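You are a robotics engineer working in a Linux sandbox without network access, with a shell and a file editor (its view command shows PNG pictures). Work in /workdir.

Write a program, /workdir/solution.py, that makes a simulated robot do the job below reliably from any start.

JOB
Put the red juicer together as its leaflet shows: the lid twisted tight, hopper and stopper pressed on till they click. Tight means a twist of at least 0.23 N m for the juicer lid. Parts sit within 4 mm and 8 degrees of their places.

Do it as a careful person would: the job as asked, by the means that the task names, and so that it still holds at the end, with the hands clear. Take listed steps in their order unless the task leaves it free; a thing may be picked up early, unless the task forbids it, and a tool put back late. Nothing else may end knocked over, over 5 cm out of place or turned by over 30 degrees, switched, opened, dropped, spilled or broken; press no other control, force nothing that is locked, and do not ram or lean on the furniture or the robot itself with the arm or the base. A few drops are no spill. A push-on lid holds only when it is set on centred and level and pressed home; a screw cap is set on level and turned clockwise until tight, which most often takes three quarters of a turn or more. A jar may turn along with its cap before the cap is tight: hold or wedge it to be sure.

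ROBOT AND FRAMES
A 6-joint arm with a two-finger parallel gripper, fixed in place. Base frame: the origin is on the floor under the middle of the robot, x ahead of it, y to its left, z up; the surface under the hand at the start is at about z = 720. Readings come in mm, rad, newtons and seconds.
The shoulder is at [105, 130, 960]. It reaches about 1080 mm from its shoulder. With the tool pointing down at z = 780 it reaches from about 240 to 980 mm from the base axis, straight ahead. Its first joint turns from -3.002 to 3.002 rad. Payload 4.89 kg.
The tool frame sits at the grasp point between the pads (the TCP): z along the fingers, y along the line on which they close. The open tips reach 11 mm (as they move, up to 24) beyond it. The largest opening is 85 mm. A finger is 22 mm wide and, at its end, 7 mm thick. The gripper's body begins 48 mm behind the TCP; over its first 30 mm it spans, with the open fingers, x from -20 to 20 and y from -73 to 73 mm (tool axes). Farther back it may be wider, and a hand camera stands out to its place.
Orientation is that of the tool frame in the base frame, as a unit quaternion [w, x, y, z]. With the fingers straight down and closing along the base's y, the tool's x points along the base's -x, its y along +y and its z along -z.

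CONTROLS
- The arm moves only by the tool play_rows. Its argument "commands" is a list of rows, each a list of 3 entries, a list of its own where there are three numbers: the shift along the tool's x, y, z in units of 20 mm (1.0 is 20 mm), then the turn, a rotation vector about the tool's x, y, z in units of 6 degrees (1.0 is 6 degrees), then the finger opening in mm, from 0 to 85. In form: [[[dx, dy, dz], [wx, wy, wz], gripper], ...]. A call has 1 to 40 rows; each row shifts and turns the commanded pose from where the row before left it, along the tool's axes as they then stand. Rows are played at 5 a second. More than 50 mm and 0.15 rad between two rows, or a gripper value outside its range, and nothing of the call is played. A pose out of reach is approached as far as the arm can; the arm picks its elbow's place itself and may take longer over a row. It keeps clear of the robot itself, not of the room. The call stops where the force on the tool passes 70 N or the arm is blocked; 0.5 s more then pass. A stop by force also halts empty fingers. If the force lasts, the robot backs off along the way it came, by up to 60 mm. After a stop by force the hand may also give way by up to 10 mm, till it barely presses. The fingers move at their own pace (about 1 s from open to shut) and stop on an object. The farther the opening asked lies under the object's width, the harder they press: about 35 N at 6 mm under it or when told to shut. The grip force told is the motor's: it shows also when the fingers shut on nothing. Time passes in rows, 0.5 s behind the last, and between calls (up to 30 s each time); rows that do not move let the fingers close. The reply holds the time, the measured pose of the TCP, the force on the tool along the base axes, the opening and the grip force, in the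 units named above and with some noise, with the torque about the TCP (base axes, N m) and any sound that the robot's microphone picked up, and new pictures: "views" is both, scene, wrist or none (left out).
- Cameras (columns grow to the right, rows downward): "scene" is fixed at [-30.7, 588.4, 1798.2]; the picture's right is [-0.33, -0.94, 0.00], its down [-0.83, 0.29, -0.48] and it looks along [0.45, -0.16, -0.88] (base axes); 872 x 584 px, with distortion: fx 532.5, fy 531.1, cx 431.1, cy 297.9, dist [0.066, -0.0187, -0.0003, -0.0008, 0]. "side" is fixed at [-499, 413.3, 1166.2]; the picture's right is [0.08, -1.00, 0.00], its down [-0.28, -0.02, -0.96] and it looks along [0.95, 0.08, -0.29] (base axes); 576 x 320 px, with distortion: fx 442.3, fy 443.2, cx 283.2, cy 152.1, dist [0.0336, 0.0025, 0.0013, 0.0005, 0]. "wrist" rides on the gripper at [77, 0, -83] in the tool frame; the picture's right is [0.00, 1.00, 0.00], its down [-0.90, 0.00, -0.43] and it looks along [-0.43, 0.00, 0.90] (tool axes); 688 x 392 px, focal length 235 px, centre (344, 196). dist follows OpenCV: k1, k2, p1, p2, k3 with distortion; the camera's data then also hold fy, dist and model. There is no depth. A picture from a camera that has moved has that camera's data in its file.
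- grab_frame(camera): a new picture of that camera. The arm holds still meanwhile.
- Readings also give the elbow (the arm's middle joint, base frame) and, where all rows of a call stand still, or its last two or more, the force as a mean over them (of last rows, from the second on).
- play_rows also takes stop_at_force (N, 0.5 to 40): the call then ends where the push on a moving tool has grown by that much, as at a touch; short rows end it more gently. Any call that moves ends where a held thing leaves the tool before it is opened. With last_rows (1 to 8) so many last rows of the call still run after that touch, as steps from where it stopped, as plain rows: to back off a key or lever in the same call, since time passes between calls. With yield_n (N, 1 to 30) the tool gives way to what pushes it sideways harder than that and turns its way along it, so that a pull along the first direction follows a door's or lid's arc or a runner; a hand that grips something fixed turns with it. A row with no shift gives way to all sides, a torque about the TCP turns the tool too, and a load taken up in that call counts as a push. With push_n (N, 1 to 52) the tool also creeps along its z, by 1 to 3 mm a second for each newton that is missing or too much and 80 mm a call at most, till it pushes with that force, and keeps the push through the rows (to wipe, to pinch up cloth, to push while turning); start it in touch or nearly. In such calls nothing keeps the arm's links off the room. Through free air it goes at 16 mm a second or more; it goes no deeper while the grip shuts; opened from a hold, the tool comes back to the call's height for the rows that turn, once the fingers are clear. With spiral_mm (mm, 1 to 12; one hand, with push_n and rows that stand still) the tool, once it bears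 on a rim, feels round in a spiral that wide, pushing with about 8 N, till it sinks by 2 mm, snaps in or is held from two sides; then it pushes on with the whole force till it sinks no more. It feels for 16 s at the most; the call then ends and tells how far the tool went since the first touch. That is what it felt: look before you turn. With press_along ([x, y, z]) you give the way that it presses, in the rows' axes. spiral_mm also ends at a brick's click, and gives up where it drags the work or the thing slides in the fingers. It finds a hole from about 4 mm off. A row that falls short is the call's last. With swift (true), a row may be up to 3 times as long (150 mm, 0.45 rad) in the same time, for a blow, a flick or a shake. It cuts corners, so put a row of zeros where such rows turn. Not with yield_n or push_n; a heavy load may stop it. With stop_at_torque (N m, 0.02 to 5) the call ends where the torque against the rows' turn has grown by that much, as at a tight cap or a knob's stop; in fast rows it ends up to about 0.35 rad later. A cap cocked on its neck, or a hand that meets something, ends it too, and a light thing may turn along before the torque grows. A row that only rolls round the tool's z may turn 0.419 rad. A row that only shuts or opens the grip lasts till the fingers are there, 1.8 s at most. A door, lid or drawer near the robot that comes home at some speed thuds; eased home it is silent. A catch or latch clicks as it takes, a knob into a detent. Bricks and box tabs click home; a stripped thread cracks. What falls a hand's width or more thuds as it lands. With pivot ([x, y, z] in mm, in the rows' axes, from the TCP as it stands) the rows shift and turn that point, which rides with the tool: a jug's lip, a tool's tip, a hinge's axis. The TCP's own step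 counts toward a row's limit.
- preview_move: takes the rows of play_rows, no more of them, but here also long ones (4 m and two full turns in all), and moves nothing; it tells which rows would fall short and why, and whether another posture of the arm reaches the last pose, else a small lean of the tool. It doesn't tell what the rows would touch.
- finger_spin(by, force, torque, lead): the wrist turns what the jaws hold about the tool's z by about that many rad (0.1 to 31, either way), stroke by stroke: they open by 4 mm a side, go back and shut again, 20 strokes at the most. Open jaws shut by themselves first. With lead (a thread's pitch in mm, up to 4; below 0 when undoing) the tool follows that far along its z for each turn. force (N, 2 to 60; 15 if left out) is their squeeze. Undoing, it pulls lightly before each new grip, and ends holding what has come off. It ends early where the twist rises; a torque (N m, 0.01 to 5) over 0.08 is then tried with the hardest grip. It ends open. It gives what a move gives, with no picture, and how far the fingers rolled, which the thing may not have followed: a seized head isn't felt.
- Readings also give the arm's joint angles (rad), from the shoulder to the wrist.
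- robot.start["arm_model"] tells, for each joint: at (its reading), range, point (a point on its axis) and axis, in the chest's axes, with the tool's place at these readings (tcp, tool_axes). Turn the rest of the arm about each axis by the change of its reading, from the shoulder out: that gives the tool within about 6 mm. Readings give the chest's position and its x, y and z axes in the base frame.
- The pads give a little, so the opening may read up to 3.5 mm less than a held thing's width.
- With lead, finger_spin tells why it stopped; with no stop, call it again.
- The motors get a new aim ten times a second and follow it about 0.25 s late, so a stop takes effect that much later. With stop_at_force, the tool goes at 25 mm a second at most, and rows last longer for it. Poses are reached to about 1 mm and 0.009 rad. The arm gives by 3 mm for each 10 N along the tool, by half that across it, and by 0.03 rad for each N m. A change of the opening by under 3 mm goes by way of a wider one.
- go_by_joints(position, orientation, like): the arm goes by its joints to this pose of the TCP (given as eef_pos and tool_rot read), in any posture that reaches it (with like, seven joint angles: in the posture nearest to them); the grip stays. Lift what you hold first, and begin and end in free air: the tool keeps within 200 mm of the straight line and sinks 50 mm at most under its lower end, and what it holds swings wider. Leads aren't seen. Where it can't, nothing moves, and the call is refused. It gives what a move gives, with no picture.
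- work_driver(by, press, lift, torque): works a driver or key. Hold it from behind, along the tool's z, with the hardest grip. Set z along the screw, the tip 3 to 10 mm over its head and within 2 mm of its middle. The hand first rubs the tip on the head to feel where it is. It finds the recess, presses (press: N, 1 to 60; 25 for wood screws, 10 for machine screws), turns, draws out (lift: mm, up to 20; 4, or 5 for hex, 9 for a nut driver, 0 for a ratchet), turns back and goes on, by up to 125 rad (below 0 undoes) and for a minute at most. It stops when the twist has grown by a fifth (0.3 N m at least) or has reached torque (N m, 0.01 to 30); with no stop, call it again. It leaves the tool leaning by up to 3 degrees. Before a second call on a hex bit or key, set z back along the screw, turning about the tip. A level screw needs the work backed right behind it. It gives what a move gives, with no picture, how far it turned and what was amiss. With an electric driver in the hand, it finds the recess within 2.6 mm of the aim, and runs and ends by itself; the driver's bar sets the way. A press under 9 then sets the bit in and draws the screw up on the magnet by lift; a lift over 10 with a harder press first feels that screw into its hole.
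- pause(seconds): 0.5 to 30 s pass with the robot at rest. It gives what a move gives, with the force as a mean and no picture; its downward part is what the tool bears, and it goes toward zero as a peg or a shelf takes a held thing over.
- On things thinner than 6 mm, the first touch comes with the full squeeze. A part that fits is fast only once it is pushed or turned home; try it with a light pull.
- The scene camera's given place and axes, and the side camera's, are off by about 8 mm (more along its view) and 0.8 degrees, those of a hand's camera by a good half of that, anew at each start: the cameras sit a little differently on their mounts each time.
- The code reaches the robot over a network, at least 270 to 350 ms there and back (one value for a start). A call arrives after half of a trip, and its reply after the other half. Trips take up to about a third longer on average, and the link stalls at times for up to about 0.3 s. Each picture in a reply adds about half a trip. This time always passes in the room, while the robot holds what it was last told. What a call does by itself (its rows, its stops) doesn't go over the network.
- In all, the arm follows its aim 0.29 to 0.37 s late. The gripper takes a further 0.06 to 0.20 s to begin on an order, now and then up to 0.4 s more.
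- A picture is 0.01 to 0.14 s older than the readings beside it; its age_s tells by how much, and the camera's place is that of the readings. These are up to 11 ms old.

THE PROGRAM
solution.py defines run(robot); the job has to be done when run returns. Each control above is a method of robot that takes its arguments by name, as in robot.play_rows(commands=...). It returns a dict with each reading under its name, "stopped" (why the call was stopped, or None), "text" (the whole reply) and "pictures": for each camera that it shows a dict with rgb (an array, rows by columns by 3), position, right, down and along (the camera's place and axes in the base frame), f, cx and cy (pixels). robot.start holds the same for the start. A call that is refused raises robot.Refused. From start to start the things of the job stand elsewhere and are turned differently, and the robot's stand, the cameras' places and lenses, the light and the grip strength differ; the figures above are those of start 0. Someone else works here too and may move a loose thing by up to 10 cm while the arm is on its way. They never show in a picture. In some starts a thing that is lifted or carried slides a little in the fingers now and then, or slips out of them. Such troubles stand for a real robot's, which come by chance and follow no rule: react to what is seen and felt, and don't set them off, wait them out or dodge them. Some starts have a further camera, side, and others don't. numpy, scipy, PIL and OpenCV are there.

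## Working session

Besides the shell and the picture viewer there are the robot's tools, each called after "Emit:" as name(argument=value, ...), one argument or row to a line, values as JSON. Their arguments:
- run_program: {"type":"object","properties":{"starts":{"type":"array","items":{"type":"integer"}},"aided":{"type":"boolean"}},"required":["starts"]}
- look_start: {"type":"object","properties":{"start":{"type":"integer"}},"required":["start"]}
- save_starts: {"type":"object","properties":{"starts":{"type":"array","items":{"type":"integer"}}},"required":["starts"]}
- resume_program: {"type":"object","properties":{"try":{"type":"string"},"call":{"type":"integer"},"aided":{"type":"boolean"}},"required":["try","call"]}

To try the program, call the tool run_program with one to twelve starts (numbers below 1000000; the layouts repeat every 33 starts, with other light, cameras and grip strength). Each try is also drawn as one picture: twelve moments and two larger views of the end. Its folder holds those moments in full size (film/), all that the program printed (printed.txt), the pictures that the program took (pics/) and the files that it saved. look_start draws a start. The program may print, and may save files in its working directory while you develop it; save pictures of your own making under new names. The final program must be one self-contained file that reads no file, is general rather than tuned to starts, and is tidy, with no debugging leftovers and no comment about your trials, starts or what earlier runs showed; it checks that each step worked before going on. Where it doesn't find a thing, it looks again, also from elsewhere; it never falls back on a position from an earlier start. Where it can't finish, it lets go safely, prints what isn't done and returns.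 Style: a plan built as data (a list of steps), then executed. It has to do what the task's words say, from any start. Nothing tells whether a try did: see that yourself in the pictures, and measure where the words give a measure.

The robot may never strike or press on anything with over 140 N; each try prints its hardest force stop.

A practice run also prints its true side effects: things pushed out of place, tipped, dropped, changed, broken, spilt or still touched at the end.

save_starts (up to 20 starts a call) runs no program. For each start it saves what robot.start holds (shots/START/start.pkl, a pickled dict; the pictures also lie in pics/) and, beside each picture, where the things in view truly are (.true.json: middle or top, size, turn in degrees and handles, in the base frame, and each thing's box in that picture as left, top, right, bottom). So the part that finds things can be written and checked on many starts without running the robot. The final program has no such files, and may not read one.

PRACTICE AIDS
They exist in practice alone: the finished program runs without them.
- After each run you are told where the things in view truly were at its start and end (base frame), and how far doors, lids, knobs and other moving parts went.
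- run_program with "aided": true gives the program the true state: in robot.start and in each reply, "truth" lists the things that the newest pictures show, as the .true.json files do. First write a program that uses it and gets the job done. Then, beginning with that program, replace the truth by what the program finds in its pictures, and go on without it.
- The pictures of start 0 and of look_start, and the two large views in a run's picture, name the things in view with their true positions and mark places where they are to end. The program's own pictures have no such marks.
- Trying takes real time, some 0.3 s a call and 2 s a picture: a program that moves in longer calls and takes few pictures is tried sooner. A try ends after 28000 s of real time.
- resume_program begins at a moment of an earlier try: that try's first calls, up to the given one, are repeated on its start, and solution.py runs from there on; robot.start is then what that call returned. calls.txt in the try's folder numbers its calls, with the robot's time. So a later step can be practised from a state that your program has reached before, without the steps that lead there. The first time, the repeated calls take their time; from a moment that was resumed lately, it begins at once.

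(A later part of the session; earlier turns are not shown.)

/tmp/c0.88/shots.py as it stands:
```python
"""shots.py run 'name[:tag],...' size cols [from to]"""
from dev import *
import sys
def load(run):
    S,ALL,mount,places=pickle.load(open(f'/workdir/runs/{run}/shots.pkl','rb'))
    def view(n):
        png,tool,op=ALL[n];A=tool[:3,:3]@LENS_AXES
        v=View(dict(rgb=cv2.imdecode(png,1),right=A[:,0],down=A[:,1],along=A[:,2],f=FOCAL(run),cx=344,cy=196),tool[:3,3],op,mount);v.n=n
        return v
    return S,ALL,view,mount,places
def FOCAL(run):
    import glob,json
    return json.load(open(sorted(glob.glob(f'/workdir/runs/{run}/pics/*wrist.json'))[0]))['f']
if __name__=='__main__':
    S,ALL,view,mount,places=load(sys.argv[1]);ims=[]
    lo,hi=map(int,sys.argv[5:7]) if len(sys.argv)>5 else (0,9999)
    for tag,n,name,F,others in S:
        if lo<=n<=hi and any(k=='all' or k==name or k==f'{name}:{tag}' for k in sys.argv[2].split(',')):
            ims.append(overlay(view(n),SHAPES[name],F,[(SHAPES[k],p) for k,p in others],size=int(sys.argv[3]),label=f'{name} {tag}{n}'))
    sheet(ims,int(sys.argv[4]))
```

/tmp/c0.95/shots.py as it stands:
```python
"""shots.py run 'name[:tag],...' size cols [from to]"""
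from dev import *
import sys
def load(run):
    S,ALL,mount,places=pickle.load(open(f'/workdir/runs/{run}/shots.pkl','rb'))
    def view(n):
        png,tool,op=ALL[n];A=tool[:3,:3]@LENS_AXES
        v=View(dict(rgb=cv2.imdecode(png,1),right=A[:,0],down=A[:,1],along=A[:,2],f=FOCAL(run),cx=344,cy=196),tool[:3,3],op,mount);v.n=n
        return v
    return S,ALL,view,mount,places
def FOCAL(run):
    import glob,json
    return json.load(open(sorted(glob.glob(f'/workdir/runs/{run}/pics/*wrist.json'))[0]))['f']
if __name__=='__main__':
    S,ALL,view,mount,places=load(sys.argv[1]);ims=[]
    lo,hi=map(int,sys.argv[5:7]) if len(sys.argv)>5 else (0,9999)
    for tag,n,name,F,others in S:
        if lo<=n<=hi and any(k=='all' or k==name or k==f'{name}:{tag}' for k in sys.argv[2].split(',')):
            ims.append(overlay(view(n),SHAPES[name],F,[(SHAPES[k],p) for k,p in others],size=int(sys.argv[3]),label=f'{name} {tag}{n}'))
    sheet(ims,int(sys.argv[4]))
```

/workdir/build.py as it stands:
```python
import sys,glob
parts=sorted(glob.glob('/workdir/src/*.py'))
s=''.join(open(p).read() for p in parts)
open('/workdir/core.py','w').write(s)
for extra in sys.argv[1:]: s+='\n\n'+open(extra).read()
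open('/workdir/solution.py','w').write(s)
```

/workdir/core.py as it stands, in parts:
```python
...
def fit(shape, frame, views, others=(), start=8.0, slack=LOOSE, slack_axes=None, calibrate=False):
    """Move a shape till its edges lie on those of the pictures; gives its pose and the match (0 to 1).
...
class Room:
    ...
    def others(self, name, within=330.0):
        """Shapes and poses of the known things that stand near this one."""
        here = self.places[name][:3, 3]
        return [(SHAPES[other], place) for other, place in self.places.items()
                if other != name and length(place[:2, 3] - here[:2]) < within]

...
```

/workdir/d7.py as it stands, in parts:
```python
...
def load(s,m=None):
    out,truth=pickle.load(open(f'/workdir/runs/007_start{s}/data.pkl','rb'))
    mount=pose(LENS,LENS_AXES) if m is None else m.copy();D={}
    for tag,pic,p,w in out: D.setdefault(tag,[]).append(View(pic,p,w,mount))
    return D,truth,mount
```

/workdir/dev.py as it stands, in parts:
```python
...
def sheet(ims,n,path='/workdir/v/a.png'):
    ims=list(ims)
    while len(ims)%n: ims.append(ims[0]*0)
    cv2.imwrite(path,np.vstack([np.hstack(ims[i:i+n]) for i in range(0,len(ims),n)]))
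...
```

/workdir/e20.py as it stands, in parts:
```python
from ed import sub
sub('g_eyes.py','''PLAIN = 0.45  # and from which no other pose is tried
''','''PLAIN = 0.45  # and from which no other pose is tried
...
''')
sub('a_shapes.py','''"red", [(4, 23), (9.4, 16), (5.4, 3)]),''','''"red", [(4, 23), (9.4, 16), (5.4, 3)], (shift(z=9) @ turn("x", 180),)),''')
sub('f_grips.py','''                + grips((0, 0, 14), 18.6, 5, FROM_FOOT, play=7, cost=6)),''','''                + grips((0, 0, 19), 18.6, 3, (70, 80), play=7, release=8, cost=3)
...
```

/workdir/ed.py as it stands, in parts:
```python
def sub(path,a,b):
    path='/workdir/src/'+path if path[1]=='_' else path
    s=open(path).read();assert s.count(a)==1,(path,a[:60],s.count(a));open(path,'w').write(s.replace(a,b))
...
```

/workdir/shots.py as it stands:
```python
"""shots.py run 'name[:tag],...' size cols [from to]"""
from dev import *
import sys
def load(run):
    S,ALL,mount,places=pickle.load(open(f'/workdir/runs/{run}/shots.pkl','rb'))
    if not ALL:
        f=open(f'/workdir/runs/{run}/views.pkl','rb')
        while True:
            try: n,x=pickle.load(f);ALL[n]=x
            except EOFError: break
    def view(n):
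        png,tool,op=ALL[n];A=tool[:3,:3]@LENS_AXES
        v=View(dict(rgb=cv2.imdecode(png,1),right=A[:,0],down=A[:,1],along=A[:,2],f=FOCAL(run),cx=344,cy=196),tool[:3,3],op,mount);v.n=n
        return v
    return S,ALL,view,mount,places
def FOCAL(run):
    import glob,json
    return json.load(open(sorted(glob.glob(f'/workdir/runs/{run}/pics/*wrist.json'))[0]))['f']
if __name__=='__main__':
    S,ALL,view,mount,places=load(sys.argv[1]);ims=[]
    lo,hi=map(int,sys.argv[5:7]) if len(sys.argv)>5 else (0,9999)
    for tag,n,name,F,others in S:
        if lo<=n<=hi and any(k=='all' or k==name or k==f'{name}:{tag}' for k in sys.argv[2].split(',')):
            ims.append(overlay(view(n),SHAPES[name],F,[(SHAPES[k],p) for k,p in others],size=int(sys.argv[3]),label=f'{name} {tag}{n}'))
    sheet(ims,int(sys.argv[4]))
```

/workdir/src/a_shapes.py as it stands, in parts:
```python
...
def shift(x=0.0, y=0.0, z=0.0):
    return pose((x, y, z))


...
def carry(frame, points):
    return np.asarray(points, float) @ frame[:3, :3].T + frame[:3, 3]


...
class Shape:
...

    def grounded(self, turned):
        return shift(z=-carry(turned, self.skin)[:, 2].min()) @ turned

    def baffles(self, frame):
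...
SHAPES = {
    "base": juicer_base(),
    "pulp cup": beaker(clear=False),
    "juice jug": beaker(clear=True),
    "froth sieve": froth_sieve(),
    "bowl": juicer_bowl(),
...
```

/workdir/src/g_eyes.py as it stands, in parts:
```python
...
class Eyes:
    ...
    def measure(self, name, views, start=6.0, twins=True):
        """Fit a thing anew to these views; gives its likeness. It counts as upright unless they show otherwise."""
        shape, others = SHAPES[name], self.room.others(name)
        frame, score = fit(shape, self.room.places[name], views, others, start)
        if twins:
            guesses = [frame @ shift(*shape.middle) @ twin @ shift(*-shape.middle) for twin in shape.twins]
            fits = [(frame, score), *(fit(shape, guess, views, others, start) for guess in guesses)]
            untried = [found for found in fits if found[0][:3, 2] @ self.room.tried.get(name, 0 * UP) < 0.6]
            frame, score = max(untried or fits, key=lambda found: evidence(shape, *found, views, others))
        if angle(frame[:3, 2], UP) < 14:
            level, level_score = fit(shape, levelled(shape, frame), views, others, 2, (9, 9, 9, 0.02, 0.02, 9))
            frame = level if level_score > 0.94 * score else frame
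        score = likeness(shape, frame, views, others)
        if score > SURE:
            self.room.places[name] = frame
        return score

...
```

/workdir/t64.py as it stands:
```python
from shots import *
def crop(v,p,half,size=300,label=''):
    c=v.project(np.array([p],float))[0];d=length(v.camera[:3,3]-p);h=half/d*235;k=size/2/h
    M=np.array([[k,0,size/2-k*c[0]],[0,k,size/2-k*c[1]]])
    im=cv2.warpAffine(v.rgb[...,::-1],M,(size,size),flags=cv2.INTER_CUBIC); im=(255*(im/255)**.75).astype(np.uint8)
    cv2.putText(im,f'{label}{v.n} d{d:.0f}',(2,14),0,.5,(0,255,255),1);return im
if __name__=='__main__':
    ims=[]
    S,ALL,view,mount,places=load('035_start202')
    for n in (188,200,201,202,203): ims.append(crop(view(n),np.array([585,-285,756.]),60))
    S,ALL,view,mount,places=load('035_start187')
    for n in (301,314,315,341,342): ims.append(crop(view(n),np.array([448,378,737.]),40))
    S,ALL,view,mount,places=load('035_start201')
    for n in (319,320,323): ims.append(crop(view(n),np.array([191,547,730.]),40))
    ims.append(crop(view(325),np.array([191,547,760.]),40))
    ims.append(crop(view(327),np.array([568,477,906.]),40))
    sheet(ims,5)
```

```bash
cd /workdir; cat > e21.py <<'E'
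from ed import sub
sub('a_shapes.py','''    def grounded(self, turned):
        return shift(z=-carry(turned, self.skin)[:, 2].min()) @ turned
''','''    def lowest(self, frame):
        return carry(frame, self.skin)[:, 2].min()

    def grounded(self, turned):
        return shift(z=-self.lowest(turned)) @ turned
''')
sub('g_eyes.py','''            fits = [(frame, score), *(fit(''','''            guesses = [guess for guess in guesses if shape.lowest(guess) < max(shape.lowest(frame), floor) + 4]
            fits = [(frame, score), *(fit(''')
sub('g_eyes.py','''        shape, others = SHAPES[name], self.room.others(name)
        frame, score = fit(shape, self.room.places[name], views, others, start)''','''        shape, others, floor = SHAPES[name], self.room.others(name), self.room.board
        frame, score = fit(shape, self.room.places[name], views, others, start)''')
E
PYTHONPATH=. python3 e21.py; python3 build.py; cat src/d_arm.py; for r in runs/03[012]_*; do echo -n "$(basename $r): "; grep -B400 -m3 'left the tool' $r/log.txt >/dev/null; awk '/^pick/{p=$2" "$3} /^!!!.*(left the tool|slipped)/{printf "%s; ",p}' $r/log.txt; echo; done | grep ';'
```

```text
# ---------------------------------------------------------------- the arm

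class Kinematics:
    """The six-joint arm in the posture of its start, elbow up."""

    GIRTH = 50.0

    def __init__(self, start):
        model = start["arm_model"]
        points = np.array(model["point"]) + start["chest position"]
        side = np.array(model["axis"][1])
        self.foot = points[0]
        self.offset = (points[5] - self.foot) @ side
        flat = points - np.outer(points @ side, side)
        self.upper, self.fore = length(flat[3] - flat[1]), length(flat[4] - flat[3])
        to_tool = np.array(model["tcp"]) - model["point"][5]
        self.wrist, self.hand = abs(to_tool @ model["axis"][5]), abs(to_tool @ model["axis"][6])
        self.roll_limit = np.degrees(model["range"][6][1])

    def joints(self, positions, pointing):
        """The arm's sideways axis, the axis of its fifth joint, and the places of the wrist's joints."""
        centre = positions - self.hand * pointing
        x, y = (centre - self.foot)[..., 0], (centre - self.foot)[..., 1]
        first = np.arctan2(y, x) - np.arcsin(np.clip(self.offset / np.hypot(x, y), -1, 1))
        side = np.stack([-np.sin(first), np.cos(first), 0 * first], -1)
        fifth = unit(np.cross(side, pointing))
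        return side, fifth, centre, centre + self.wrist * fifth

    def roll(self, tools):
        """The last joint's angle in degrees; at 0 the camera is on the robot's side."""
        fifth = self.joints(tools[..., :3, 3], tools[..., :3, 2])[1]
        return np.degrees(np.arctan2(-np.sum(fifth * tools[..., :3, 1], -1), np.sum(fifth * tools[..., :3, 0], -1)))

    def tool(self, position, pointing, roll):
        fifth = self.joints(position, pointing)[1]
        return pose(position, np.c_[fifth, np.cross(pointing, fifth), pointing]) @ turn("z", roll)

    def forearm(self, side, joint):
        """The arm's forward direction, its stretch from shoulder to wrist, and the forearm's slope."""
        ahead = np.cross(side, UP)
        out, up = np.sum((joint - self.foot) * ahead, -1), joint[..., 2] - self.foot[2]
        span = np.hypot(out, up)
        bend = np.arccos(np.clip((span ** 2 + self.fore ** 2 - self.upper ** 2) / (2 * span * self.fore), -1, 1))
        return ahead, out, span, np.arctan2(up, out) - bend

    def margin(self, tools):
        """How far poses are from the arm's limits, roughly in mm; negative beyond them."""
        pointing = tools[..., :3, 2]
        side, fifth, _, joint = self.joints(tools[..., :3, 3], pointing)
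        ahead, out, span, slope = self.forearm(side, joint)
        wrist = np.degrees(np.arctan2(-fifth[..., 2], -np.sum(fifth * ahead, -1)) - slope)
        return np.min([self.upper + self.fore - 9 - span, out - 215,
                       3 * (self.roll_limit - 4 - np.abs(self.roll(tools))),
                       3 * (angle(pointing, side) - 28), 3 * (angle(pointing, -side) - 28),
                       3 * (wrist + 50), 3 * (150 - wrist)], axis=0)

    def balls(self, tools):
        """Centres of balls of radius `GIRTH` that hold the wrist and the forearm."""
        pointing = tools[..., :3, 2]
        side, fifth, centre, joint = self.joints(tools[..., :3, 3], pointing)
        ahead, _, _, slope = self.forearm(side, joint)
        back = -np.cos(slope)[..., None] * ahead - np.sin(slope)[..., None] * UP
        links = [(centre, pointing, (-22, 15, 50)), (joint, fifth, (-60, -20, 22)), (joint, -side, (40, 80, 120, 158)),
                 (joint - 128 * side, back, (45, 90, 135, 180, 225))]
        return np.stack([start + distance * way for start, way, distances in links for distance in distances], -2)

    def swept(self, degrees):
        """A turn about the arm's first joint."""
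        return shift(*self.foot) @ turn("z", degrees) @ shift(*-self.foot)

    def between(self, start, end, step=40.0, degrees=8.0):
        """Poses from one to another: in a straight line if the arm can, or else round its first joint."""
        rolls, least = self.roll(np.array([start, end])), min(self.margin(start), self.margin(end), 0) - 5
        for arc in (0.0, heading(end[:3, 3] - self.foot) - heading(start[:3, 3] - self.foot)):
            last = self.swept(-arc) @ end
            turned = angle(start[:3, 2], last[:3, 2]) + abs(rolls[1] - rolls[0]) + abs(arc)
            count = int(max(length(end[:3, 3] - start[:3, 3]) / step, turned / degrees)) + 1
            tilt = cv2.Rodrigues(swing(start[:3, 2], last[:3, 2]))[0].ravel()
            poses = [self.swept(t * arc) @ self.tool(start[:3, 3] + t * (last - start)[:3, 3],
                                                     spin(t * tilt) @ start[:3, 2], np.interp(t, (0, 1), rolls))
                     for t in np.arange(1, count + 1) / count]
            if self.margin(np.array(poses)).min() > least:
                break
        return poses


class Arm:
    """Moves the tool through poses and keeps the newest readings."""

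    def __init__(self, robot):
        self.robot, self.kinematics = robot, Kinematics(robot.start)
        self.mount = pose(LENS, LENS_AXES)
        self.opening, self.clicked, self.popped = 85.0, False, False
        self.note(robot.start)
        self.aim = self.tool.copy()

    def note(self, reply):
        self.clicked |= "snap" in reply["text"] or "click" in reply["text"]
        self.popped |= "pop" in reply["text"]
        w, x, y, z = reply["tool_rot"]
        self.tool = pose(reply["eef_pos"], Rotation.from_quat([x, y, z, w]).as_matrix())
        self.width, self.stopped = reply["gripper_width"], reply["stopped"]
        picture = reply["pictures"].get("wrist")
        self.view = picture and View(picture, reply["eef_pos"], self.width, self.mount)
        if picture:
            self.tool = self.view.tool

    def order(self, control, **arguments):
        try:
            self.note(getattr(self.robot, control)(**arguments))
        except self.robot.Refused as refusal:
            raise Trouble(f"a move was refused ({refusal})") from refusal

    def rows(self, poses):
        rows, last = [], self.aim
        for target in poses:
            step = inverse(last) @ target
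            rotation = Rotation.from_matrix(step[:3, :3]).as_rotvec(degrees=True)
            count = int(max(length(step[:3, 3]) / 48, length(rotation) / 8.4)) + 1
            for index in range(count):
                way = step[:3, 3] @ spin(np.radians(rotation) * index / count)
                rows.append([(way / count / 20).tolist(), (rotation / count / 6).tolist(), float(self.opening)])
            last = target
        return rows

    def follow(self, poses, look=False, **options):
        """Pass through the poses; gives False if the arm was stopped on the way."""
        rows = self.rows([*poses, poses[-1]] if look else poses)
        for first in range(0, len(rows), 40):
            views = "wrist" if look and first + 40 >= len(rows) else "none"
            self.order("play_rows", commands=rows[first:first + 40], views=views, **options)
            if self.stopped:
                self.aim = self.tool.copy()
                return False
        self.aim = poses[-1].copy()
        if length(self.tool[:3, 3] - self.aim[:3, 3]) > 4 or options.get("push_n"):
            self.aim = self.tool.copy()
        return True

    def look(self):
        self.follow([self.aim], look=True)
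        return self.view

    def toward(self, target):
        """The aim that takes the measured pose to the target."""
        return target @ inverse(self.tool) @ self.aim

    def settle(self, target, point, within=0.5):
        """Go to a pose nearby, and correct till a point of the tool frame lies where it should, seen from above."""
        for attempt in range(5):
            error = carry(self.tool, point) - carry(target, point)
            if length(error[:2]) < within * (1 + 0.15 * attempt) and abs(error[2]) < 2:
                break
            aim = self.toward(target)
            if not self.follow([aim, aim], stop_at_force=6):
                break

    def set_fingers(self, opening, rows=2):
        self.opening = float(np.clip(opening, 0, 85))
        self.follow([self.aim] * rows)

    def push(self, way, force, poses=None, **options):
        """Bear on something along a direction of the base frame, standing still or passing through poses."""
        self.follow(poses or [self.aim] * 8, push_n=force, press_along=(way @ self.aim[:3, :3]).tolist(), **options)

    def twist(self, torque):
        """Screw on what stands between the fingers; gives whether the torque was reached."""
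        self.order("finger_spin", by=8, force=30, torque=torque, lead=3)
        self.aim, self.opening = self.tool.copy(), self.width
        return "torque" in (self.stopped or "")
030_start176: auger w26; pusher w26; 
031_start187: juice jug; bowl w4; 
031_start189: auger w26; pusher w26; 
031_start191: hub seal; hopper w4; 
031_start195: stopper w18.6; 
032_start196: juice jug; 
032_start197: bowl w4; bowl w4; lid w46; 
032_start200: froth sieve; 
032_start201: auger w26; 
032_start203: hub seal; strainer w13.5; 
032_start205: pulp cup; 
```

```bash
cd /workdir; python3 build.py dbg.py ex_lie2.py
```

```text
(no output)
```

Emit:
run_program(
  starts=[202,187,194,201,206,207,209,210],
)

```text
start 202: the program ran to its end; ended at 1423 s after 369 calls; force stops 0; side effects: none; picture: runs/037_start202/film.png
truly, at the start (base frame, mm): juice jug middle [833.0, -136.0, 771.0], turned -34.0 degrees; pulp cup middle [597.0, -479.0, 772.0], turned 169.0 degrees; froth sieve middle [668.0, -333.0, 739.0], turned -73.0 degrees; juicer bowl middle [753.0, 238.0, 762.0], turned -90.0 degrees; hub seal middle [437.0, -12.0, 725.0], turned -71.0 degrees; wiper frame middle [600.0, 378.0, 754.0], turned 83.0 degrees; strainer cone middle [843.0, -330.0, 762.0], turned 145.0 degrees; juicer auger middle [438.0, -158.0, 754.0], turned -28.0 degrees; food pusher middle [525.0, -355.0, 772.0], turned -164.0 degrees; juicer lid middle [507.0, 191.0, 770.0], turned -11.0 degrees; feed hopper middle [808.0, -538.0, 748.0], turned -21.0 degrees; drip stopper middle [563.0, 31.0, 739.0], turned -40.0 degrees; juicer base middle [688.0, -70.0, 815.0], turned -90.0 degrees
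truly, at the end (base frame, mm): juice jug middle [688.0, -186.0, 782.0], turned -91.0 degrees; pulp cup middle [688.0, 45.0, 782.0], turned -91.0 degrees; froth sieve middle [689.0, -186.0, 825.0], turned -90.0 degrees; juicer bowl middle [688.0, -71.0, 897.0], turned -89.0 degrees; hub seal middle [689.0, -69.0, 873.0], turned -71.0 degrees; wiper frame middle [689.0, -70.0, 894.0], turned 81.0 degrees; strainer cone middle [689.0, -69.0, 905.0], turned 146.0 degrees; juicer auger middle [688.0, -70.0, 912.0], turned -29.0 degrees; food pusher middle [689.0, -69.0, 1003.0], turned 164.0 degrees; juicer lid middle [688.0, -69.0, 961.0], turned 172.0 degrees; feed hopper middle [688.0, -69.0, 1012.0], turned -91.0 degrees; drip stopper middle [690.0, -165.0, 886.0], turned 156.0 degrees; juicer base middle [688.0, -70.0, 815.0], turned -90.0 degrees; packing ring middle [553.0, -170.0, 733.0], turned 90.0 degrees; oak board middle [653.0, -60.0, 724.0], turned -90.0 degrees
truly, parts that move: left window handle turns from 0 (shut) to 90 (open) degrees: 0 at the start, 0 to 0 on the way, 0 at the end
#126 laid strainer [199. -99.] t 71 out 13
#157 the arm was stopped on its way (stopped in row 20: the held thing left
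#187 laid auger [ 43. 210.] t 128 out 38
#247 the arm was stopped on its way (stopped in row 10: the held thing left
#267 laid hopper [-208.  -93.] t 61 out 32
#300 laid pusher [ 63. 182.] t 85 out 97
#336 laid stopper [ 185. -103.] t 66 out 159

start 187: the program ran to its end; ended at 1526 s after 411 calls; force stops 0; side effects: none; picture: runs/037_start187/film.png
truly, at the start (base frame, mm): juice jug middle [569.0, 173.0, 772.0], turned 154.0 degrees; pulp cup middle [759.0, 445.0, 769.0], turned 31.0 degrees; froth sieve middle [376.0, 236.0, 731.0], turned 179.0 degrees; juicer bowl middle [258.0, 807.0, 762.0], turned -45.0 degrees; hub seal middle [556.0, 656.0, 725.0], turned 52.0 degrees; wiper frame middle [20.0, 759.0, 754.0], turned 86.0 degrees; strainer cone middle [643.0, 545.0, 763.0], turned -32.0 degrees; juicer auger middle [163.0, 549.0, 762.0], turned 134.0 degrees; food pusher middle [94.0, 623.0, 772.0], turned -155.0 degrees; juicer lid middle [175.0, 694.0, 770.0], turned 134.0 degrees; feed hopper middle [835.0, 253.0, 748.0], turned 11.0 degrees; drip stopper middle [334.0, 373.0, 739.0], turned 56.0 degrees; juicer base middle [430.0, 543.0, 815.0], turned -45.0 degrees; oak board middle [398.0, 525.0, 724.0], turned -45.0 degrees
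truly, at the end (base frame, mm): juice jug middle [513.0, 462.0, 782.0], turned 135.0 degrees; pulp cup middle [349.0, 624.0, 782.0], turned -44.0 degrees; froth sieve middle [513.0, 461.0, 825.0], turned 135.0 degrees; juicer bowl middle [431.0, 542.0, 897.0], turned -44.0 degrees; hub seal middle [430.0, 542.0, 873.0], turned 52.0 degrees; wiper frame middle [431.0, 542.0, 894.0], turned 85.0 degrees; strainer cone middle [430.0, 542.0, 905.0], turned -102.0 degrees; juicer auger middle [430.0, 543.0, 912.0], turned 133.0 degrees; food pusher middle [430.0, 544.0, 1003.0], turned 78.0 degrees; juicer lid middle [430.0, 543.0, 962.0], turned 47.0 degrees; feed hopper middle [430.0, 543.0, 1012.0], turned 5.0 degrees; drip stopper middle [499.0, 476.0, 886.0], turned 159.0 degrees
#61 the froth sieve has slipped out
#131 laid strainer [ -41. -131.] t 71 out 164
#146 the arm was stopped on its way (stopped in row 8: the held thing left 
#178 laid auger [181. 195.] t 90 out 175
#225 NOT FOUND auger
#280 laid hopper [217. -41.] t 61 out 122
#315 laid pusher [170. 181.] t 85 out 112
#329 the pusher has slipped out
#363 laid stopper [170. 187.] t 66 out 34
#376 aside stopper

start 194: the program ran to its end; ended at 1303 s after 341 calls; force stops 0; side effects: none; picture: runs/037_start194/film.png
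truly, at the start (base frame, mm): juice jug middle [718.0, 121.0, 772.0], turned -33.0 degrees; pulp cup middle [942.0, 211.0, 770.0], turned -51.0 degrees; froth sieve middle [499.0, 138.0, 731.0], turned 61.0 degrees; juicer bowl middle [364.0, 771.0, 762.0], turned -45.0 degrees; hub seal middle [416.0, 298.0, 725.0], turned 99.0 degrees; wiper frame middle [146.0, 751.0, 754.0], turned -93.0 degrees; strainer cone middle [716.0, 325.0, 765.0], turned 136.0 degrees; juicer auger middle [273.0, 452.0, 758.0], turned -107.0 degrees; food pusher middle [326.0, 304.0, 764.0], turned 134.0 degrees; juicer lid middle [265.0, 623.0, 770.0], turned -54.0 degrees; feed hopper middle [802.0, 483.0, 742.0], turned -118.0 degrees; drip stopper middle [605.0, 269.0, 739.0], turned -172.0 degrees
truly, at the end (base frame, mm): juice jug middle [617.0, 426.0, 782.0], turned -45.0 degrees; pulp cup middle [454.0, 590.0, 782.0], turned -45.0 degrees; froth sieve middle [618.0, 426.0, 825.0], turned -45.0 degrees; juicer bowl middle [537.0, 506.0, 897.0], turned -45.0 degrees; hub seal middle [536.0, 507.0, 873.0], turned 100.0 degrees; wiper frame middle [535.0, 508.0, 894.0], turned -92.0 degrees; strainer cone middle [536.0, 507.0, 905.0], turned 68.0 degrees; juicer auger middle [536.0, 508.0, 912.0], turned 69.0 degrees; food pusher middle [536.0, 507.0, 1003.0], turned -4.0 degrees; juicer lid middle [536.0, 508.0, 962.0], turned -141.0 degrees; feed hopper middle [536.0, 508.0, 1012.0], turned 163.0 degrees; drip stopper middle [604.0, 440.0, 886.0], turned 177.0 degrees
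#121 laid strainer [  -7. -133.] t 71 out 159
#155 laid auger [-124. -123.] t 90 out 8
#214 laid hopper [-119. -157.] t 61 out 74
#248 laid pusher [ -83. -145.] t 85 out 9
#285 laid stopper [-127.  108.] t 66 out 80
#302 aside stopper
#302 the stopper can't be gripped where it lies
#307 aside stopper

start 201: the program ran to its end; ended at 1198 s after 320 calls; force stops 0; side effects: none; picture: runs/037_start201/film.png
truly, at the start (base frame, mm): juice jug middle [689.0, 594.0, 768.0], turned -22.0 degrees; pulp cup middle [645.0, 168.0, 772.0], turned -116.0 degrees; froth sieve middle [501.0, 228.0, 736.0], turned -108.0 degrees; juicer bowl middle [329.0, 807.0, 762.0], turned -45.0 degrees; hub seal middle [424.0, 399.0, 733.0], turned -121.0 degrees; wiper frame middle [83.0, 824.0, 754.0], turned 41.0 degrees; strainer cone middle [738.0, 405.0, 765.0], turned -45.0 degrees; juicer auger middle [589.0, 665.0, 759.0], turned 63.0 degrees; food pusher middle [148.0, 478.0, 764.0], turned 132.0 degrees; juicer lid middle [251.0, 664.0, 770.0], turned 53.0 degrees; feed hopper middle [890.0, 316.0, 750.0], turned -69.0 degrees; drip stopper middle [600.0, 361.0, 739.0], turned 50.0 degrees; packing ring middle [476.0, 377.0, 733.0], turned 135.0 degrees
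truly, at the end (base frame, mm): juice jug middle [581.0, 462.0, 782.0], turned 135.0 degrees; pulp cup middle [419.0, 624.0, 782.0], turned 136.0 degrees; froth sieve middle [581.0, 462.0, 825.0], turned -44.0 degrees; juicer bowl middle [502.0, 542.0, 897.0], turned -44.0 degrees; hub seal middle [500.0, 543.0, 873.0], turned -122.0 degrees; wiper frame middle [502.0, 543.0, 894.0], turned 43.0 degrees; strainer cone middle [501.0, 543.0, 905.0], turned -65.0 degrees; juicer auger middle [501.0, 543.0, 912.0], turned -100.0 degrees; food pusher middle [500.0, 543.0, 1003.0], turned 126.0 degrees; juicer lid middle [501.0, 543.0, 961.0], turned -35.0 degrees; feed hopper middle [501.0, 543.0, 1012.0], turned -15.0 degrees; drip stopper middle [569.0, 476.0, 886.0], turned 17.0 degrees
truly, parts that move: left window handle turns from 0 (shut) to 90 (open) degrees: 0 at the start, 0 to 0 on the way, 0 at the end
#121 laid strainer [120. 186.] t 71 out 61
#155 laid auger [-23. 211.] t 90 out 88
#212 laid hopper [142. 177.] t 61 out 74
#249 laid pusher [-208. -110.] t 85 out 87
#285 laid stopper [207. -90.] t 66 out 11

start 206: the program ran to its end; ended at 1269 s after 343 calls; force stops 0; side effects: none; picture: runs/037_start206/film.png
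truly, at the start (base frame, mm): juice jug middle [728.0, -320.0, 772.0], turned -90.0 degrees; pulp cup middle [650.0, -466.0, 772.0], turned 129.0 degrees; froth sieve middle [633.0, -270.0, 739.0], turned -90.0 degrees; juicer bowl middle [853.0, 238.0, 762.0], turned -90.0 degrees; hub seal middle [613.0, -95.0, 733.0], turned -2.0 degrees; wiper frame middle [687.0, 408.0, 754.0], turned 51.0 degrees; strainer cone middle [959.0, -107.0, 757.0], turned -124.0 degrees; juicer auger middle [526.0, 17.0, 754.0], turned 31.0 degrees; food pusher middle [556.0, -261.0, 764.0], turned 121.0 degrees; juicer lid middle [595.0, 154.0, 770.0], turned 84.0 degrees; feed hopper middle [893.0, -502.0, 750.0], turned 16.0 degrees; drip stopper middle [545.0, -156.0, 731.0], turned -109.0 degrees; juicer base middle [788.0, -70.0, 815.0], turned -90.0 degrees; packing ring middle [653.0, -170.0, 733.0], turned 90.0 degrees; oak board middle [753.0, -60.0, 724.0], turned -90.0 degrees
truly, at the end (base frame, mm): juice jug middle [787.0, -184.0, 782.0], turned -90.0 degrees; pulp cup middle [789.0, 45.0, 782.0], turned 90.0 degrees; froth sieve middle [787.0, -184.0, 825.0], turned 90.0 degrees; juicer bowl middle [788.0, -71.0, 897.0], turned -89.0 degrees; hub seal middle [789.0, -69.0, 873.0], turned 1.0 degrees; wiper frame middle [789.0, -69.0, 894.0], turned 50.0 degrees; strainer cone middle [789.0, -70.0, 905.0], turned 86.0 degrees; juicer auger middle [788.0, -70.0, 912.0], turned 22.0 degrees; food pusher middle [789.0, -70.0, 1003.0], turned 72.0 degrees; juicer lid middle [788.0, -69.0, 962.0], turned -4.0 degrees; feed hopper middle [788.0, -69.0, 1012.0], turned -20.0 degrees; drip stopper middle [790.0, -165.0, 886.0], turned -65.0 degrees
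#48 the froth sieve is no longer where it was
#124 LEANT/BLOCKED
#125 LEANT/BLOCKED
#126 LEANT/BLOCKED
#126 laid strainer [ 45. 187.] t 71 out 82
#165 laid auger [ 183. -109.] t 90 out 155
#240 laid hopper [ -16. -161.] t 61 out 29
#276 laid pusher [ 183. -117.] t 85 out 100
#308 laid stopper [ 134. -178.] t 66 out 138

start 207: the program ran to its end; ended at 989 s after 161 calls; force stops 0; side effects: none; picture: runs/037_start207/film.png
truly, at the start (base frame, mm): juice jug middle [610.0, 396.0, 772.0], turned 79.0 degrees; pulp cup middle [754.0, 262.0, 772.0], turned -137.0 degrees; froth sieve middle [301.0, 526.0, 739.0], turned -133.0 degrees; juicer bowl middle [261.0, 872.0, 762.0], turned -47.0 degrees; hub seal middle [382.0, 437.0, 733.0], turned -128.0 degrees; wiper frame middle [48.0, 796.0, 754.0], turned -160.0 degrees; strainer cone middle [765.0, 505.0, 762.0], turned -139.0 degrees; juicer auger middle [596.0, 670.0, 758.0], turned -56.0 degrees; food pusher middle [274.0, 711.0, 772.0], turned 147.0 degrees; juicer lid middle [157.0, 673.0, 770.0], turned 135.0 degrees; feed hopper middle [674.0, 596.0, 746.0], turned -48.0 degrees; drip stopper middle [375.0, 503.0, 739.0], turned 114.0 degrees; juicer base middle [465.0, 578.0, 815.0], turned -45.0 degrees; packing ring middle [441.0, 412.0, 733.0], turned 135.0 degrees
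truly, at the end (base frame, mm): juice jug middle [546.0, 496.0, 782.0], turned -45.0 degrees; pulp cup middle [384.0, 659.0, 782.0], turned 136.0 degrees; froth sieve middle [400.0, 491.0, 746.0], turned 128.0 degrees; juicer bowl middle [261.0, 872.0, 762.0], turned -47.0 degrees; hub seal middle [382.0, 437.0, 733.0], turned -129.0 degrees; wiper frame middle [48.0, 796.0, 754.0], turned -160.0 degrees; strainer cone middle [765.0, 505.0, 762.0], turned -139.0 degrees; juicer auger middle [596.0, 670.0, 758.0], turned -56.0 degrees; food pusher middle [274.0, 711.0, 772.0], turned 147.0 degrees; juicer lid middle [157.0, 673.0, 770.0], turned 135.0 degrees; feed hopper middle [674.0, 596.0, 746.0], turned -48.0 degrees; drip stopper middle [363.0, 524.0, 738.0], turned 37.0 degrees
#56 the arm was stopped on its way (stopped in row 13: the held thing left
#82 the fingers met something on their way to the froth sieve
#123 aside froth sieve
#123 the froth sieve can't be gripped where it lies
#159 aside froth sieve
#159 the froth sieve can't be gripped where it lies
#160 FAIL the froth sieve can't be gripped where it lies

start 209: the program ran to its end; ended at 1476 s after 378 calls; force stops 0; side effects: none; picture: runs/037_start209/film.png
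truly, at the start (base frame, mm): juice jug middle [735.0, 47.0, 772.0], turned -35.0 degrees; pulp cup middle [779.0, 160.0, 772.0], turned -117.0 degrees; froth sieve middle [547.0, 94.0, 731.0], turned 133.0 degrees; juicer bowl middle [435.0, 701.0, 762.0], turned -45.0 degrees; hub seal middle [448.0, 307.0, 732.0], turned 128.0 degrees; wiper frame middle [214.0, 627.0, 754.0], turned 40.0 degrees; strainer cone middle [920.0, 448.0, 757.0], turned 96.0 degrees; juicer auger middle [333.0, 399.0, 759.0], turned -129.0 degrees; food pusher middle [773.0, 556.0, 741.0], turned -36.0 degrees; juicer lid middle [345.0, 564.0, 770.0], turned -45.0 degrees; feed hopper middle [963.0, 188.0, 750.0], turned 56.0 degrees; drip stopper middle [581.0, 206.0, 739.0], turned -148.0 degrees; packing ring middle [582.0, 271.0, 733.0], turned 135.0 degrees; juicer base middle [607.0, 437.0, 815.0], turned -45.0 degrees; oak board middle [575.0, 419.0, 724.0], turned -45.0 degrees
truly, at the end (base frame, mm): juice jug middle [687.0, 355.0, 782.0], turned -45.0 degrees; pulp cup middle [525.0, 519.0, 782.0], turned 136.0 degrees; froth sieve middle [685.0, 356.0, 825.0], turned 135.0 degrees; juicer bowl middle [608.0, 435.0, 897.0], turned -44.0 degrees; hub seal middle [606.0, 436.0, 873.0], turned 125.0 degrees; wiper frame middle [605.0, 436.0, 894.0], turned 43.0 degrees; strainer cone middle [606.0, 436.0, 905.0], turned 66.0 degrees; juicer auger middle [607.0, 437.0, 912.0], turned 142.0 degrees; food pusher middle [606.0, 436.0, 1003.0], turned -16.0 degrees; juicer lid middle [607.0, 437.0, 961.0], turned -133.0 degrees; feed hopper middle [607.0, 437.0, 1012.0], turned 3.0 degrees; drip stopper middle [676.0, 370.0, 886.0], turned -145.0 degrees
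#19 aside pusher
#132 laid strainer [ -92. -150.] t 71 out 176
#170 laid auger [ 72. 172.] t 90 out 157
#218 NOT FOUND auger
#269 laid hopper [-115. -120.] t 61 out 118
#306 laid pusher [ -24. -183.] t 85 out 97
#340 laid stopper [-216.  -56.] t 90 out 109

start 210: the program ran to its end; ended at 1343 s after 369 calls; force stops 0; side effects: none; picture: runs/037_start210/film.png
truly, at the start (base frame, mm): juice jug middle [796.0, 380.0, 772.0], turned -41.0 degrees; pulp cup middle [706.0, 181.0, 772.0], turned -171.0 degrees; froth sieve middle [498.0, 301.0, 736.0], turned 74.0 degrees; juicer bowl middle [400.0, 807.0, 762.0], turned -45.0 degrees; hub seal middle [385.0, 559.0, 733.0], turned -97.0 degrees; wiper frame middle [152.0, 711.0, 754.0], turned 40.0 degrees; strainer cone middle [855.0, 482.0, 762.0], turned -40.0 degrees; juicer auger middle [363.0, 416.0, 754.0], turned -73.0 degrees; food pusher middle [316.0, 515.0, 772.0], turned 152.0 degrees; juicer lid middle [310.0, 670.0, 770.0], turned -45.0 degrees; feed hopper middle [1008.0, 321.0, 746.0], turned 15.0 degrees; drip stopper middle [748.0, 505.0, 739.0], turned 68.0 degrees
truly, at the end (base frame, mm): juice jug middle [652.0, 461.0, 782.0], turned -45.0 degrees; pulp cup middle [490.0, 626.0, 782.0], turned 134.0 degrees; froth sieve middle [653.0, 461.0, 825.0], turned -45.0 degrees; juicer bowl middle [572.0, 542.0, 897.0], turned -45.0 degrees; hub seal middle [571.0, 543.0, 873.0], turned -98.0 degrees; wiper frame middle [570.0, 544.0, 894.0], turned 41.0 degrees; strainer cone middle [571.0, 544.0, 905.0], turned -96.0 degrees; juicer auger middle [571.0, 543.0, 912.0], turned -169.0 degrees; food pusher middle [571.0, 544.0, 1003.0], turned 120.0 degrees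; juicer lid middle [570.0, 544.0, 961.0], turned -135.0 degrees; feed hopper middle [570.0, 544.0, 1012.0], turned 29.0 degrees; drip stopper middle [638.0, 476.0, 886.0], turned -163.0 degrees
#116 laid strainer [-111. -131.] t 71 out 110
#153 laid auger [ 56. 199.] t 90 out 43
#216 laid hopper [129. 181.] t 61 out 60
#249 laid pusher [-160. -132.] t 85 out 11
#282 laid stopper [ -14. -118.] t 66 out 67
#299 aside stopper
#315 aside stopper
#332 aside stopper
```

```bash
cd /workdir; for s in 187 209; do awk '/laid auger/,/NOT FOUND/' runs/037_start$s/log.txt | grep -v -e '^  #' -e route| cut -c1-100; echo; done; awk '/#5[3-9] /,/#126 /' runs/037_start207/log.txt | grep -v -e route | grep -v -E '^  #(9|10|11)[0-9] '| cut -c1-150 | head -100
```

```text
!!! laid auger [181. 195.] t 90 out 175
   at [696. 552. 748.]
   cand [684. 541. 752.] t 170 0.2 views [180, 181]
search_round auger [673. 531. 728.] 310 False None
   cand [602. 435. 767.] t 9 0.12 views [180, 181, 182, 183]
search_aloft auger [673. 531. 728.] False None
   cand [595. 140. 758.] t 9 0.11 views [184, 185, 186, 187]
   cand [666. -81. 757.] t 163 0.14 views [184, 185, 186, 187]
   cand [713. -75. 751.] t 165 0.12 views [192, 193]
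search_round auger [666. -81. 757.] 200 False None
   cand [595. 140. 758.] t 9 0.11 views [184, 185, 186, 187]
   cand [752.  18. 765.] t 125 0.15 views [194, 195]
search_round auger [595. 140. 758.] 200 False None
   cand [714. -33. 763.] t 173 0.15 views [184, 185, 186, 187]
   cand [631. 107. 752.] t 14 0.15 views [196, 197]
search_round auger [714. -33. 763.] 200 False None
survey (320, 4, 2) auger None
   cand [370. 600. 925.] t 5 0.16 views [198, 199]
search_aloft auger [430. 543. 728.] False None
   cand [706. -52. 759.] t 19 0.13 views [200, 201, 202, 203]
   cand [784.  22. 744.] t 159 0.15 views [200, 201, 202, 203]
   cand [666. 133. 742.] t 153 0.24 views [218, 219]
search_round auger [784.  22. 744.] 200 False None
   cand [672. -85. 754.] t 156 0.15 views [200, 201, 202, 203]
   cand [621.  86. 748.] t 150 0.17 views [220, 221]
search_round auger [672. -85. 754.] 200 False None
   cand [832.  82. 760.] t 133 0.16 views [200, 201, 202, 203]
   cand [701. 154. 776.] t 161 0.16 views [222, 223]
search_round auger [832.  82. 760.] 200 False None
survey (250, 6, 3) auger None
measure auger 664.1,117.3,771.8 y168 t152.6 0.13
search_round auger [666. 133. 742.] 180 False 664.1,117.3,771.8 y168 t152.6
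!!! NOT FOUND auger

!!! laid auger [ 72. 172.] t 90 out 157
   at [780. 507. 748.]
   cand [784. 520. 748.] t 17 0.23 views [172, 173]
search_round auger [747. 549. 728.] 310 False None
   cand [655. 440. 958.] t 7 0.12 views [172, 173, 174, 175]
search_aloft auger [747. 549. 728.] False None
measure auger 778.6,511.7,715.5 y22 t16.7 0.2
   cand [782. 517. 745.] t 14 0.2 views [176, 178]
search_round auger [784. 520. 748.] 180 False 778.6,511.7,715.5 y22 t16.7
   cand [222. 574. 755.] t 2 0.08 views [179, 180, 181, 182]
   cand [1115.   78.  754.] t 157 0.18 views [179, 180, 181, 182]
   cand [1035.  -28.  767.] t 158 0.13 views [187, 188]
search_round auger [1115.   78.  754.] 200 False None
   cand [ 788. -252.  752.] t 160 0.17 views [179, 180, 181, 182]
   cand [ 830. -257.  756.] t 169 0.1 views [189, 190]
search_round auger [ 788. -252.  752.] 200 False None
   cand [1077.   56.  771.] t 154 0.19 views [179, 180, 181, 182]
   cand [928. 113. 752.] t 170 0.16 views [191, 192]
search_round auger [1077.   56.  771.] 200 False None
survey (320, 4, 2) auger None
   cand [650. 376. 953.] t 106 0.19 views [193, 194]
search_aloft auger [607. 437. 728.] False None
   cand [ 837. -206.  760.] t 17 0.12 views [195, 196, 197, 198]
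   cand [946. -94. 748.] t 143 0.15 views [195, 196, 197, 198]
   cand [1000.  -61.  756.] t 176 0.12 views [213, 214]
search_round auger [946. -94. 748.] 200 False None
   cand [ 837. -196.  761.] t 162 0.14 views [195, 196, 197, 198]
   cand [ 862. -204.  759.] t 166 0.13 views [215, 216]
search_round auger [ 837. -196.  761.] 200 False None
   cand [981. -48. 764.] t 152 0.14 views [195, 196, 197, 198]
   cand [857.  42. 747.] t 95 0.13 views [217, 218]
search_round auger [981. -48. 764.] 200 False None
survey (250, 6, 3) auger None
!!! NOT FOUND auger

  #53 play2P stop6 [301.5,525.5,763.8]F[-0.5,-0.4,-0.2] w77.8
  #54 play4  [301.5,525.5,764.1]F[-0.1,-0.6,0.4] w58.0
  #55 play3P  [302.4,525.9,797.4]F[0.4,0.0,-0.2] w58.0
inhand [0.1,-0.1,-1.0]r[-0.2,-0.7,-0.1] at 302.6,525.8,761.7 y47 t0.7 0.66
  #56 play27P  [425.1,511.0,941.1]F[0.4,-0.5,-1.6] w13.7 stopped in row 13: the held thing left the tool
!!! the arm was stopped on its way (stopped in row 13: the held thing left the tool; the commanded pose is now the measured one)
  #57 play1 stop12 [422.3,509.3,985.6]F[-0.2,0.7,-1.2] w0.2
  #58 play19P  [367.1,463.9,975.9]F[0.8,0.2,-0.3] w85.0
  #59 play19P  [378.4,612.4,1027.6]F[0.1,-0.3,-0.2] w85.0
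   cand [485. 317. 768.] t 65 0.32 views [58, 59]
search_round froth sieve [425. 511. 728.] 310 False None
  #60 play26P  [437.8,476.4,1020.3]F[0.5,-0.6,0.5] w85.0
  #61 play11P  [462.9,514.7,1019.3]F[0.6,0.2,0.1] w85.0
   cand [400. 491. 742.] t 11 0.42 views [58, 59, 60, 61]
search_aloft froth sieve [425. 511. 728.] True 398.1,490.5,731.6 y-53 t11.0
  #62 play17P  [370.0,425.1,821.0]F[0.4,0.3,-0.4] w85.0
  #63 play40  [352.6,441.8,990.7]F[0.2,0.0,-0.1] w85.0
  #64 play8P  [351.7,442.0,821.8]F[-0.7,0.4,0.1] w85.0
measure froth sieve 399.1,495.2,728.7 y-52 t12.5 0.44
   cand [282. 461. 760.] t 88 0.38 views [62, 64]
search_round froth sieve [401. 495. 739.] 180 False 399.1,495.2,728.7 y-52 t12.5
  #65 play8P  [396.6,485.8,811.7]F[0.4,-0.8,0.1] w85.0
  #66 play6P  [374.1,450.9,791.0]F[-0.7,1.0,-0.5] w85.0
measure froth sieve 399.1,495.2,728.7 y-52 t12.5 0.33
===== froth sieve
  #67 play6P  [396.4,485.0,813.4]F[0.0,-0.5,-0.3] w85.0
  #68 play6P  [374.1,452.7,791.7]F[-0.4,-1.0,0.1] w85.0
measure froth sieve 399.1,495.2,728.7 y-52 t12.5 0.34
search_round froth sieve [401. 495. 739.] 180 False 399.1,495.2,728.7 y-52 t12.5
  #69 play39P  [347.2,474.1,975.7]F[-0.6,0.7,0.2] w85.0
  #70 play24P  [421.0,402.5,978.6]F[0.2,-0.6,-0.8] w85.0
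   cand [605. 292. 771.] t 65 0.49 views [69, 70]
search_round froth sieve [401. 495. 739.] 310 True 597.2,285.5,765.9 y135 t64.6
  #71 play10P  [601.7,288.3,841.3]F[-0.8,0.2,0.5] w85.0
  #72 play19P  [602.2,292.6,841.6]F[-0.1,0.0,0.1] w85.0
measure froth sieve 597.2,285.5,765.9 y135 t64.6 0.07
   cand [596. 327. 746.] t 75 0.21 views [71, 72]
search_round froth sieve [605. 292. 771.] 180 False 597.2,285.5,765.9 y135 t64.6
  #73 play20P  [385.0,531.2,1016.5]F[0.0,0.4,-0.3] w85.0
  #74 play32P  [438.1,488.5,1016.7]F[0.1,-0.3,-0.3] w85.0
   cand [399. 491. 742.] t 13 0.44 views [69, 70, 73, 74]
search_aloft froth sieve [401. 495. 739.] True 397.0,490.2,731.7 y128 t13.1
  #75 play19P  [368.8,422.5,817.2]F[0.0,0.2,0.0] w85.0
  #76 play40  [352.6,439.2,986.3]F[-0.4,-0.6,0.3] w85.0
  #77 play8P  [352.8,438.5,816.8]F[-0.2,0.0,0.9] w85.0
measure froth sieve 399.6,495.0,728.9 y128 t12.2 0.42
   cand [296. 449. 734.] t 90 0.39 views [75, 77]
search_round froth sieve [402. 494. 740.] 180 False 399.6,495.0,728.9 y128 t12.2
  #78 play8P  [396.0,484.1,814.8]F[0.1,0.5,-0.2] w85.0
  #79 play6P  [373.4,450.4,793.4]F[-0.2,0.2,-0.3] w85.0
measure froth sieve 399.6,495.0,728.9 y128 t12.2 0.31
pick froth sieve w7.5 pitch0 roll-5
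  #80 play34P  [441.3,460.6,809.4]F[-0.1,-0.4,0.7] w25.7
measure froth sieve 399.6,495.0,728.9 y128 t12.2 0.35
  #81 play1 stop6 [432.4,462.4,775.1]F[-0.1,-1.0,2.2] w25.7 stopped in row 1: FORCE
  #82 play2P  [432.5,462.4,775.0]F[0.3,0.2,2.2] w25.7
!!! the fingers met something on their way to the froth sieve
  #83 play1 stop12 [442.3,460.8,819.1]F[0.6,0.0,0.0] w25.7
===== froth sieve
  #84 play6P  [387.7,485.6,844.0]F[-0.6,-0.4,0.3] w85.4
  #85 play29P  [398.1,483.5,812.3]F[0.0,0.0,0.4] w85.4
measure froth sieve 399.6,495.0,728.9 y128 t12.2 0.34
search_round froth sieve [402. 494. 740.] 180 False 399.6,495.0,728.9 y128 t12.2
  #86 play23P  [354.2,448.9,975.6]F[-0.1,0.4,0.3] w85.4
  #87 play10P  [438.4,599.5,1038.4]F[-0.8,0.3,-0.8] w85.4
   cand [407. 492. 718.] t 169 0.42 views [86, 87]
search_round froth sieve [402. 494. 740.] 310 True 405.9,489.9,729.3 y-52 t168.9
  #88 play19P  [365.6,440.7,801.1]F[-0.2,-1.1,0.2] w85.4
  #89 play40P  [372.0,417.1,831.8]F[0.0,-0.4,-0.6] w85.4
measure froth sieve 405.9,489.9,729.3 y-52 t168.9 0.27
   cand [363. 475. 767.] t 64 0.39 views [88, 89]
search_round froth sieve [407. 492. 718.] 180 True 354.7,469.4,762.5 y55 t63.5
measure froth sieve 354.7,469.4,762.5 y55 t63.5 0.2
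   cand [389. 357. 741.] t 95 0.47 views [90, 91]
search_round froth sieve [363. 475. 767.] 180 True 381.3,349.3,742.4 y136 t95.3
measure froth sieve 381.3,349.3,742.4 y136 t95.3 0.08
   cand [409. 496. 735.] t 63 0.3 views [92, 93]
search_round froth sieve [389. 357. 741.] 180 False 381.3,349.3,742.4 y136 t95.3
   cand [402. 492. 750.] t 14 0.42 views [86, 87, 94, 95]
search_aloft froth sieve [402. 494. 740.] True 400.0,494.2,739.5 y129 t13.6
measure froth sieve 400.0,494.2,739.5 y129 t13.6 0.27
   cand [404. 494. 744.] t 159 0.3 views [96, 97]
search_round froth sieve [402. 492. 750.] 180 False 400.0,494.2,739.5 y129 t13.6
measure froth sieve 381.3,349.3,742.4 y136 t95.3 0.1
   cand [265. 467. 751.] t 66 0.51 views [98, 99]
search_round froth sieve [389. 357. 741.] 180 True 257.3,460.1,746.6 y131 t66.2
measure froth sieve 257.3,460.1,746.6 y131 t66.2 0.22
   cand [376. 347. 755.] t 64 0.46 views [100, 101]
search_round froth sieve [265. 467. 751.] 180 True 369.1,340.4,750.2 y135 t63.7
measure froth sieve 369.1,340.4,750.2 y135 t63.7 0.09
   cand [264. 461. 750.] t 62 0.51 views [102, 103]
search_round froth sieve [376. 347. 755.] 180 True 257.5,454.5,744.7 y133 t61.6
measure froth sieve 257.5,454.5,744.7 y133 t61.6 0.12
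   cand [367. 385. 698.] t 80 0.45 views [104, 105]
search_round froth sieve [264. 461. 750.] 180 True 359.5,376.9,695.7 y135 t80.0
   cand [649. 147. 736.] t 12 0.24 views [106, 107, 108, 109]
   cand [602. 224. 757.] t 78 0.38 views [106, 107, 108, 109]
   cand [685. 197. 742.] t 7 0.2 views [114, 115]
search_round froth sieve [602. 224. 757.] 200 False None
   cand [368. 377. 746.] t 92 0.57 views [106, 107, 108, 109]
```

```bash
cd /workdir; cat > t67.py <<'E'
from t64 import *
ims=[]
S,ALL,view,mount,places=load('037_start187')
for n in (180,181,182): ims.append(crop(view(n),np.array([696,552,748.]),70))
S,ALL,view,mount,places=load('037_start209')
for n in (176,178): ims.append(crop(view(n),np.array([780,507,748.]),70))
S,ALL,view,mount,places=load('037_start207')
for n in (58,60,62,64,65,66,80,82,85,122): ims.append(crop(view(n),np.array([400,491,746.]),85))
sheet(ims,5)
E
python3 t67.py;awk '/#114 /,/#160 /' runs/037_start207/log.txt | grep -v -e route -e '^  #' -e cand | cut -c1-110 | head -50
```

```text
search_round froth sieve [602. 224. 757.] 200 False None
search_round froth sieve [368. 377. 746.] 200 True 369.4,356.1,758.4 y126 t86.1
survey (320, 4, 2) froth sieve 369.4,356.1,758.4 y126 t86.1
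measure froth sieve 369.4,356.1,758.4 y126 t86.1 0.19
search_round froth sieve [377. 364. 759.] 180 True 300.7,432.3,710.7 y131 t81.1
measure froth sieve 311.5,434.7,687.5 y133 t72.3 0.46
measure froth sieve 311.5,434.7,687.5 y133 t72.3 0.21
!!! aside froth sieve
!!! the froth sieve can't be gripped where it lies
===== froth sieve
measure froth sieve 311.5,434.7,687.5 y133 t72.3 0.09
search_round froth sieve [319. 442. 691.] 180 True 398.7,309.9,746.5 y136 t61.1
measure froth sieve 398.7,309.9,746.5 y136 t61.1 0.15
search_round froth sieve [406. 317. 752.] 180 True 324.1,407.4,718.9 y134 t74.4
measure froth sieve 324.1,407.4,718.9 y134 t74.4 0.06
search_round froth sieve [332. 415. 722.] 180 True 430.0,285.1,740.0 y139 t61.1
measure froth sieve 430.0,285.1,740.0 y139 t61.1 0.11
search_round froth sieve [437. 292. 745.] 180 False 430.0,285.1,740.0 y139 t61.1
search_round froth sieve [319. 442. 691.] 310 True 468.7,237.4,765.4 y50 t69.1
measure froth sieve 468.7,237.4,765.4 y50 t69.1 0.18
search_round froth sieve [476. 245. 769.] 180 True 523.4,208.9,716.6 y143 t76.5
measure froth sieve 523.4,208.9,716.6 y143 t76.5 0.13
search_round froth sieve [531. 216. 719.] 180 False 523.4,208.9,716.6 y143 t76.5
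search_aloft froth sieve [319. 442. 691.] True 405.0,493.9,731.7 y127 t3.9
measure froth sieve 405.0,493.9,731.7 y127 t3.9 0.26
search_round froth sieve [405. 493. 743.] 180 True 353.2,356.4,761.5 y136 t59.5
measure froth sieve 353.2,356.4,761.5 y136 t59.5 0.06
search_round froth sieve [360. 363. 767.] 180 True 240.3,466.4,752.4 y81 t62.4
measure froth sieve 240.3,466.4,752.4 y81 t62.4 0.13
search_round froth sieve [247. 473. 757.] 180 True 350.7,364.5,754.4 y38 t60.2
measure froth sieve 350.7,364.5,754.4 y38 t60.2 0.14
search_round froth sieve [358. 371. 760.] 180 True 468.8,252.2,734.4 y142 t63.3
measure froth sieve 240.3,466.4,752.4 y81 t62.4 0.04
search_round froth sieve [247. 473. 757.] 180 True 357.4,357.1,753.0 y133 t58.6
measure froth sieve 357.4,357.1,753.0 y133 t58.6 0.08
search_round froth sieve [364. 364. 759.] 180 True 232.3,473.3,757.2 y133 t64.6
measure froth sieve 232.3,473.3,757.2 y133 t64.6 0.21
search_round froth sieve [239. 480. 762.] 180 True 271.4,455.5,727.6 y142 t72.5
measure froth sieve 292.7,446.5,694.2 y135 t77.0 0.41
search_round froth sieve [300. 454. 697.] 180 False 292.7,446.5,694.2 y135 t77.0
measure froth sieve 292.7,446.5,694.2 y135 t77.0 0.3
!!! aside froth sieve
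!!! the froth sieve can't be gripped where it lies
```

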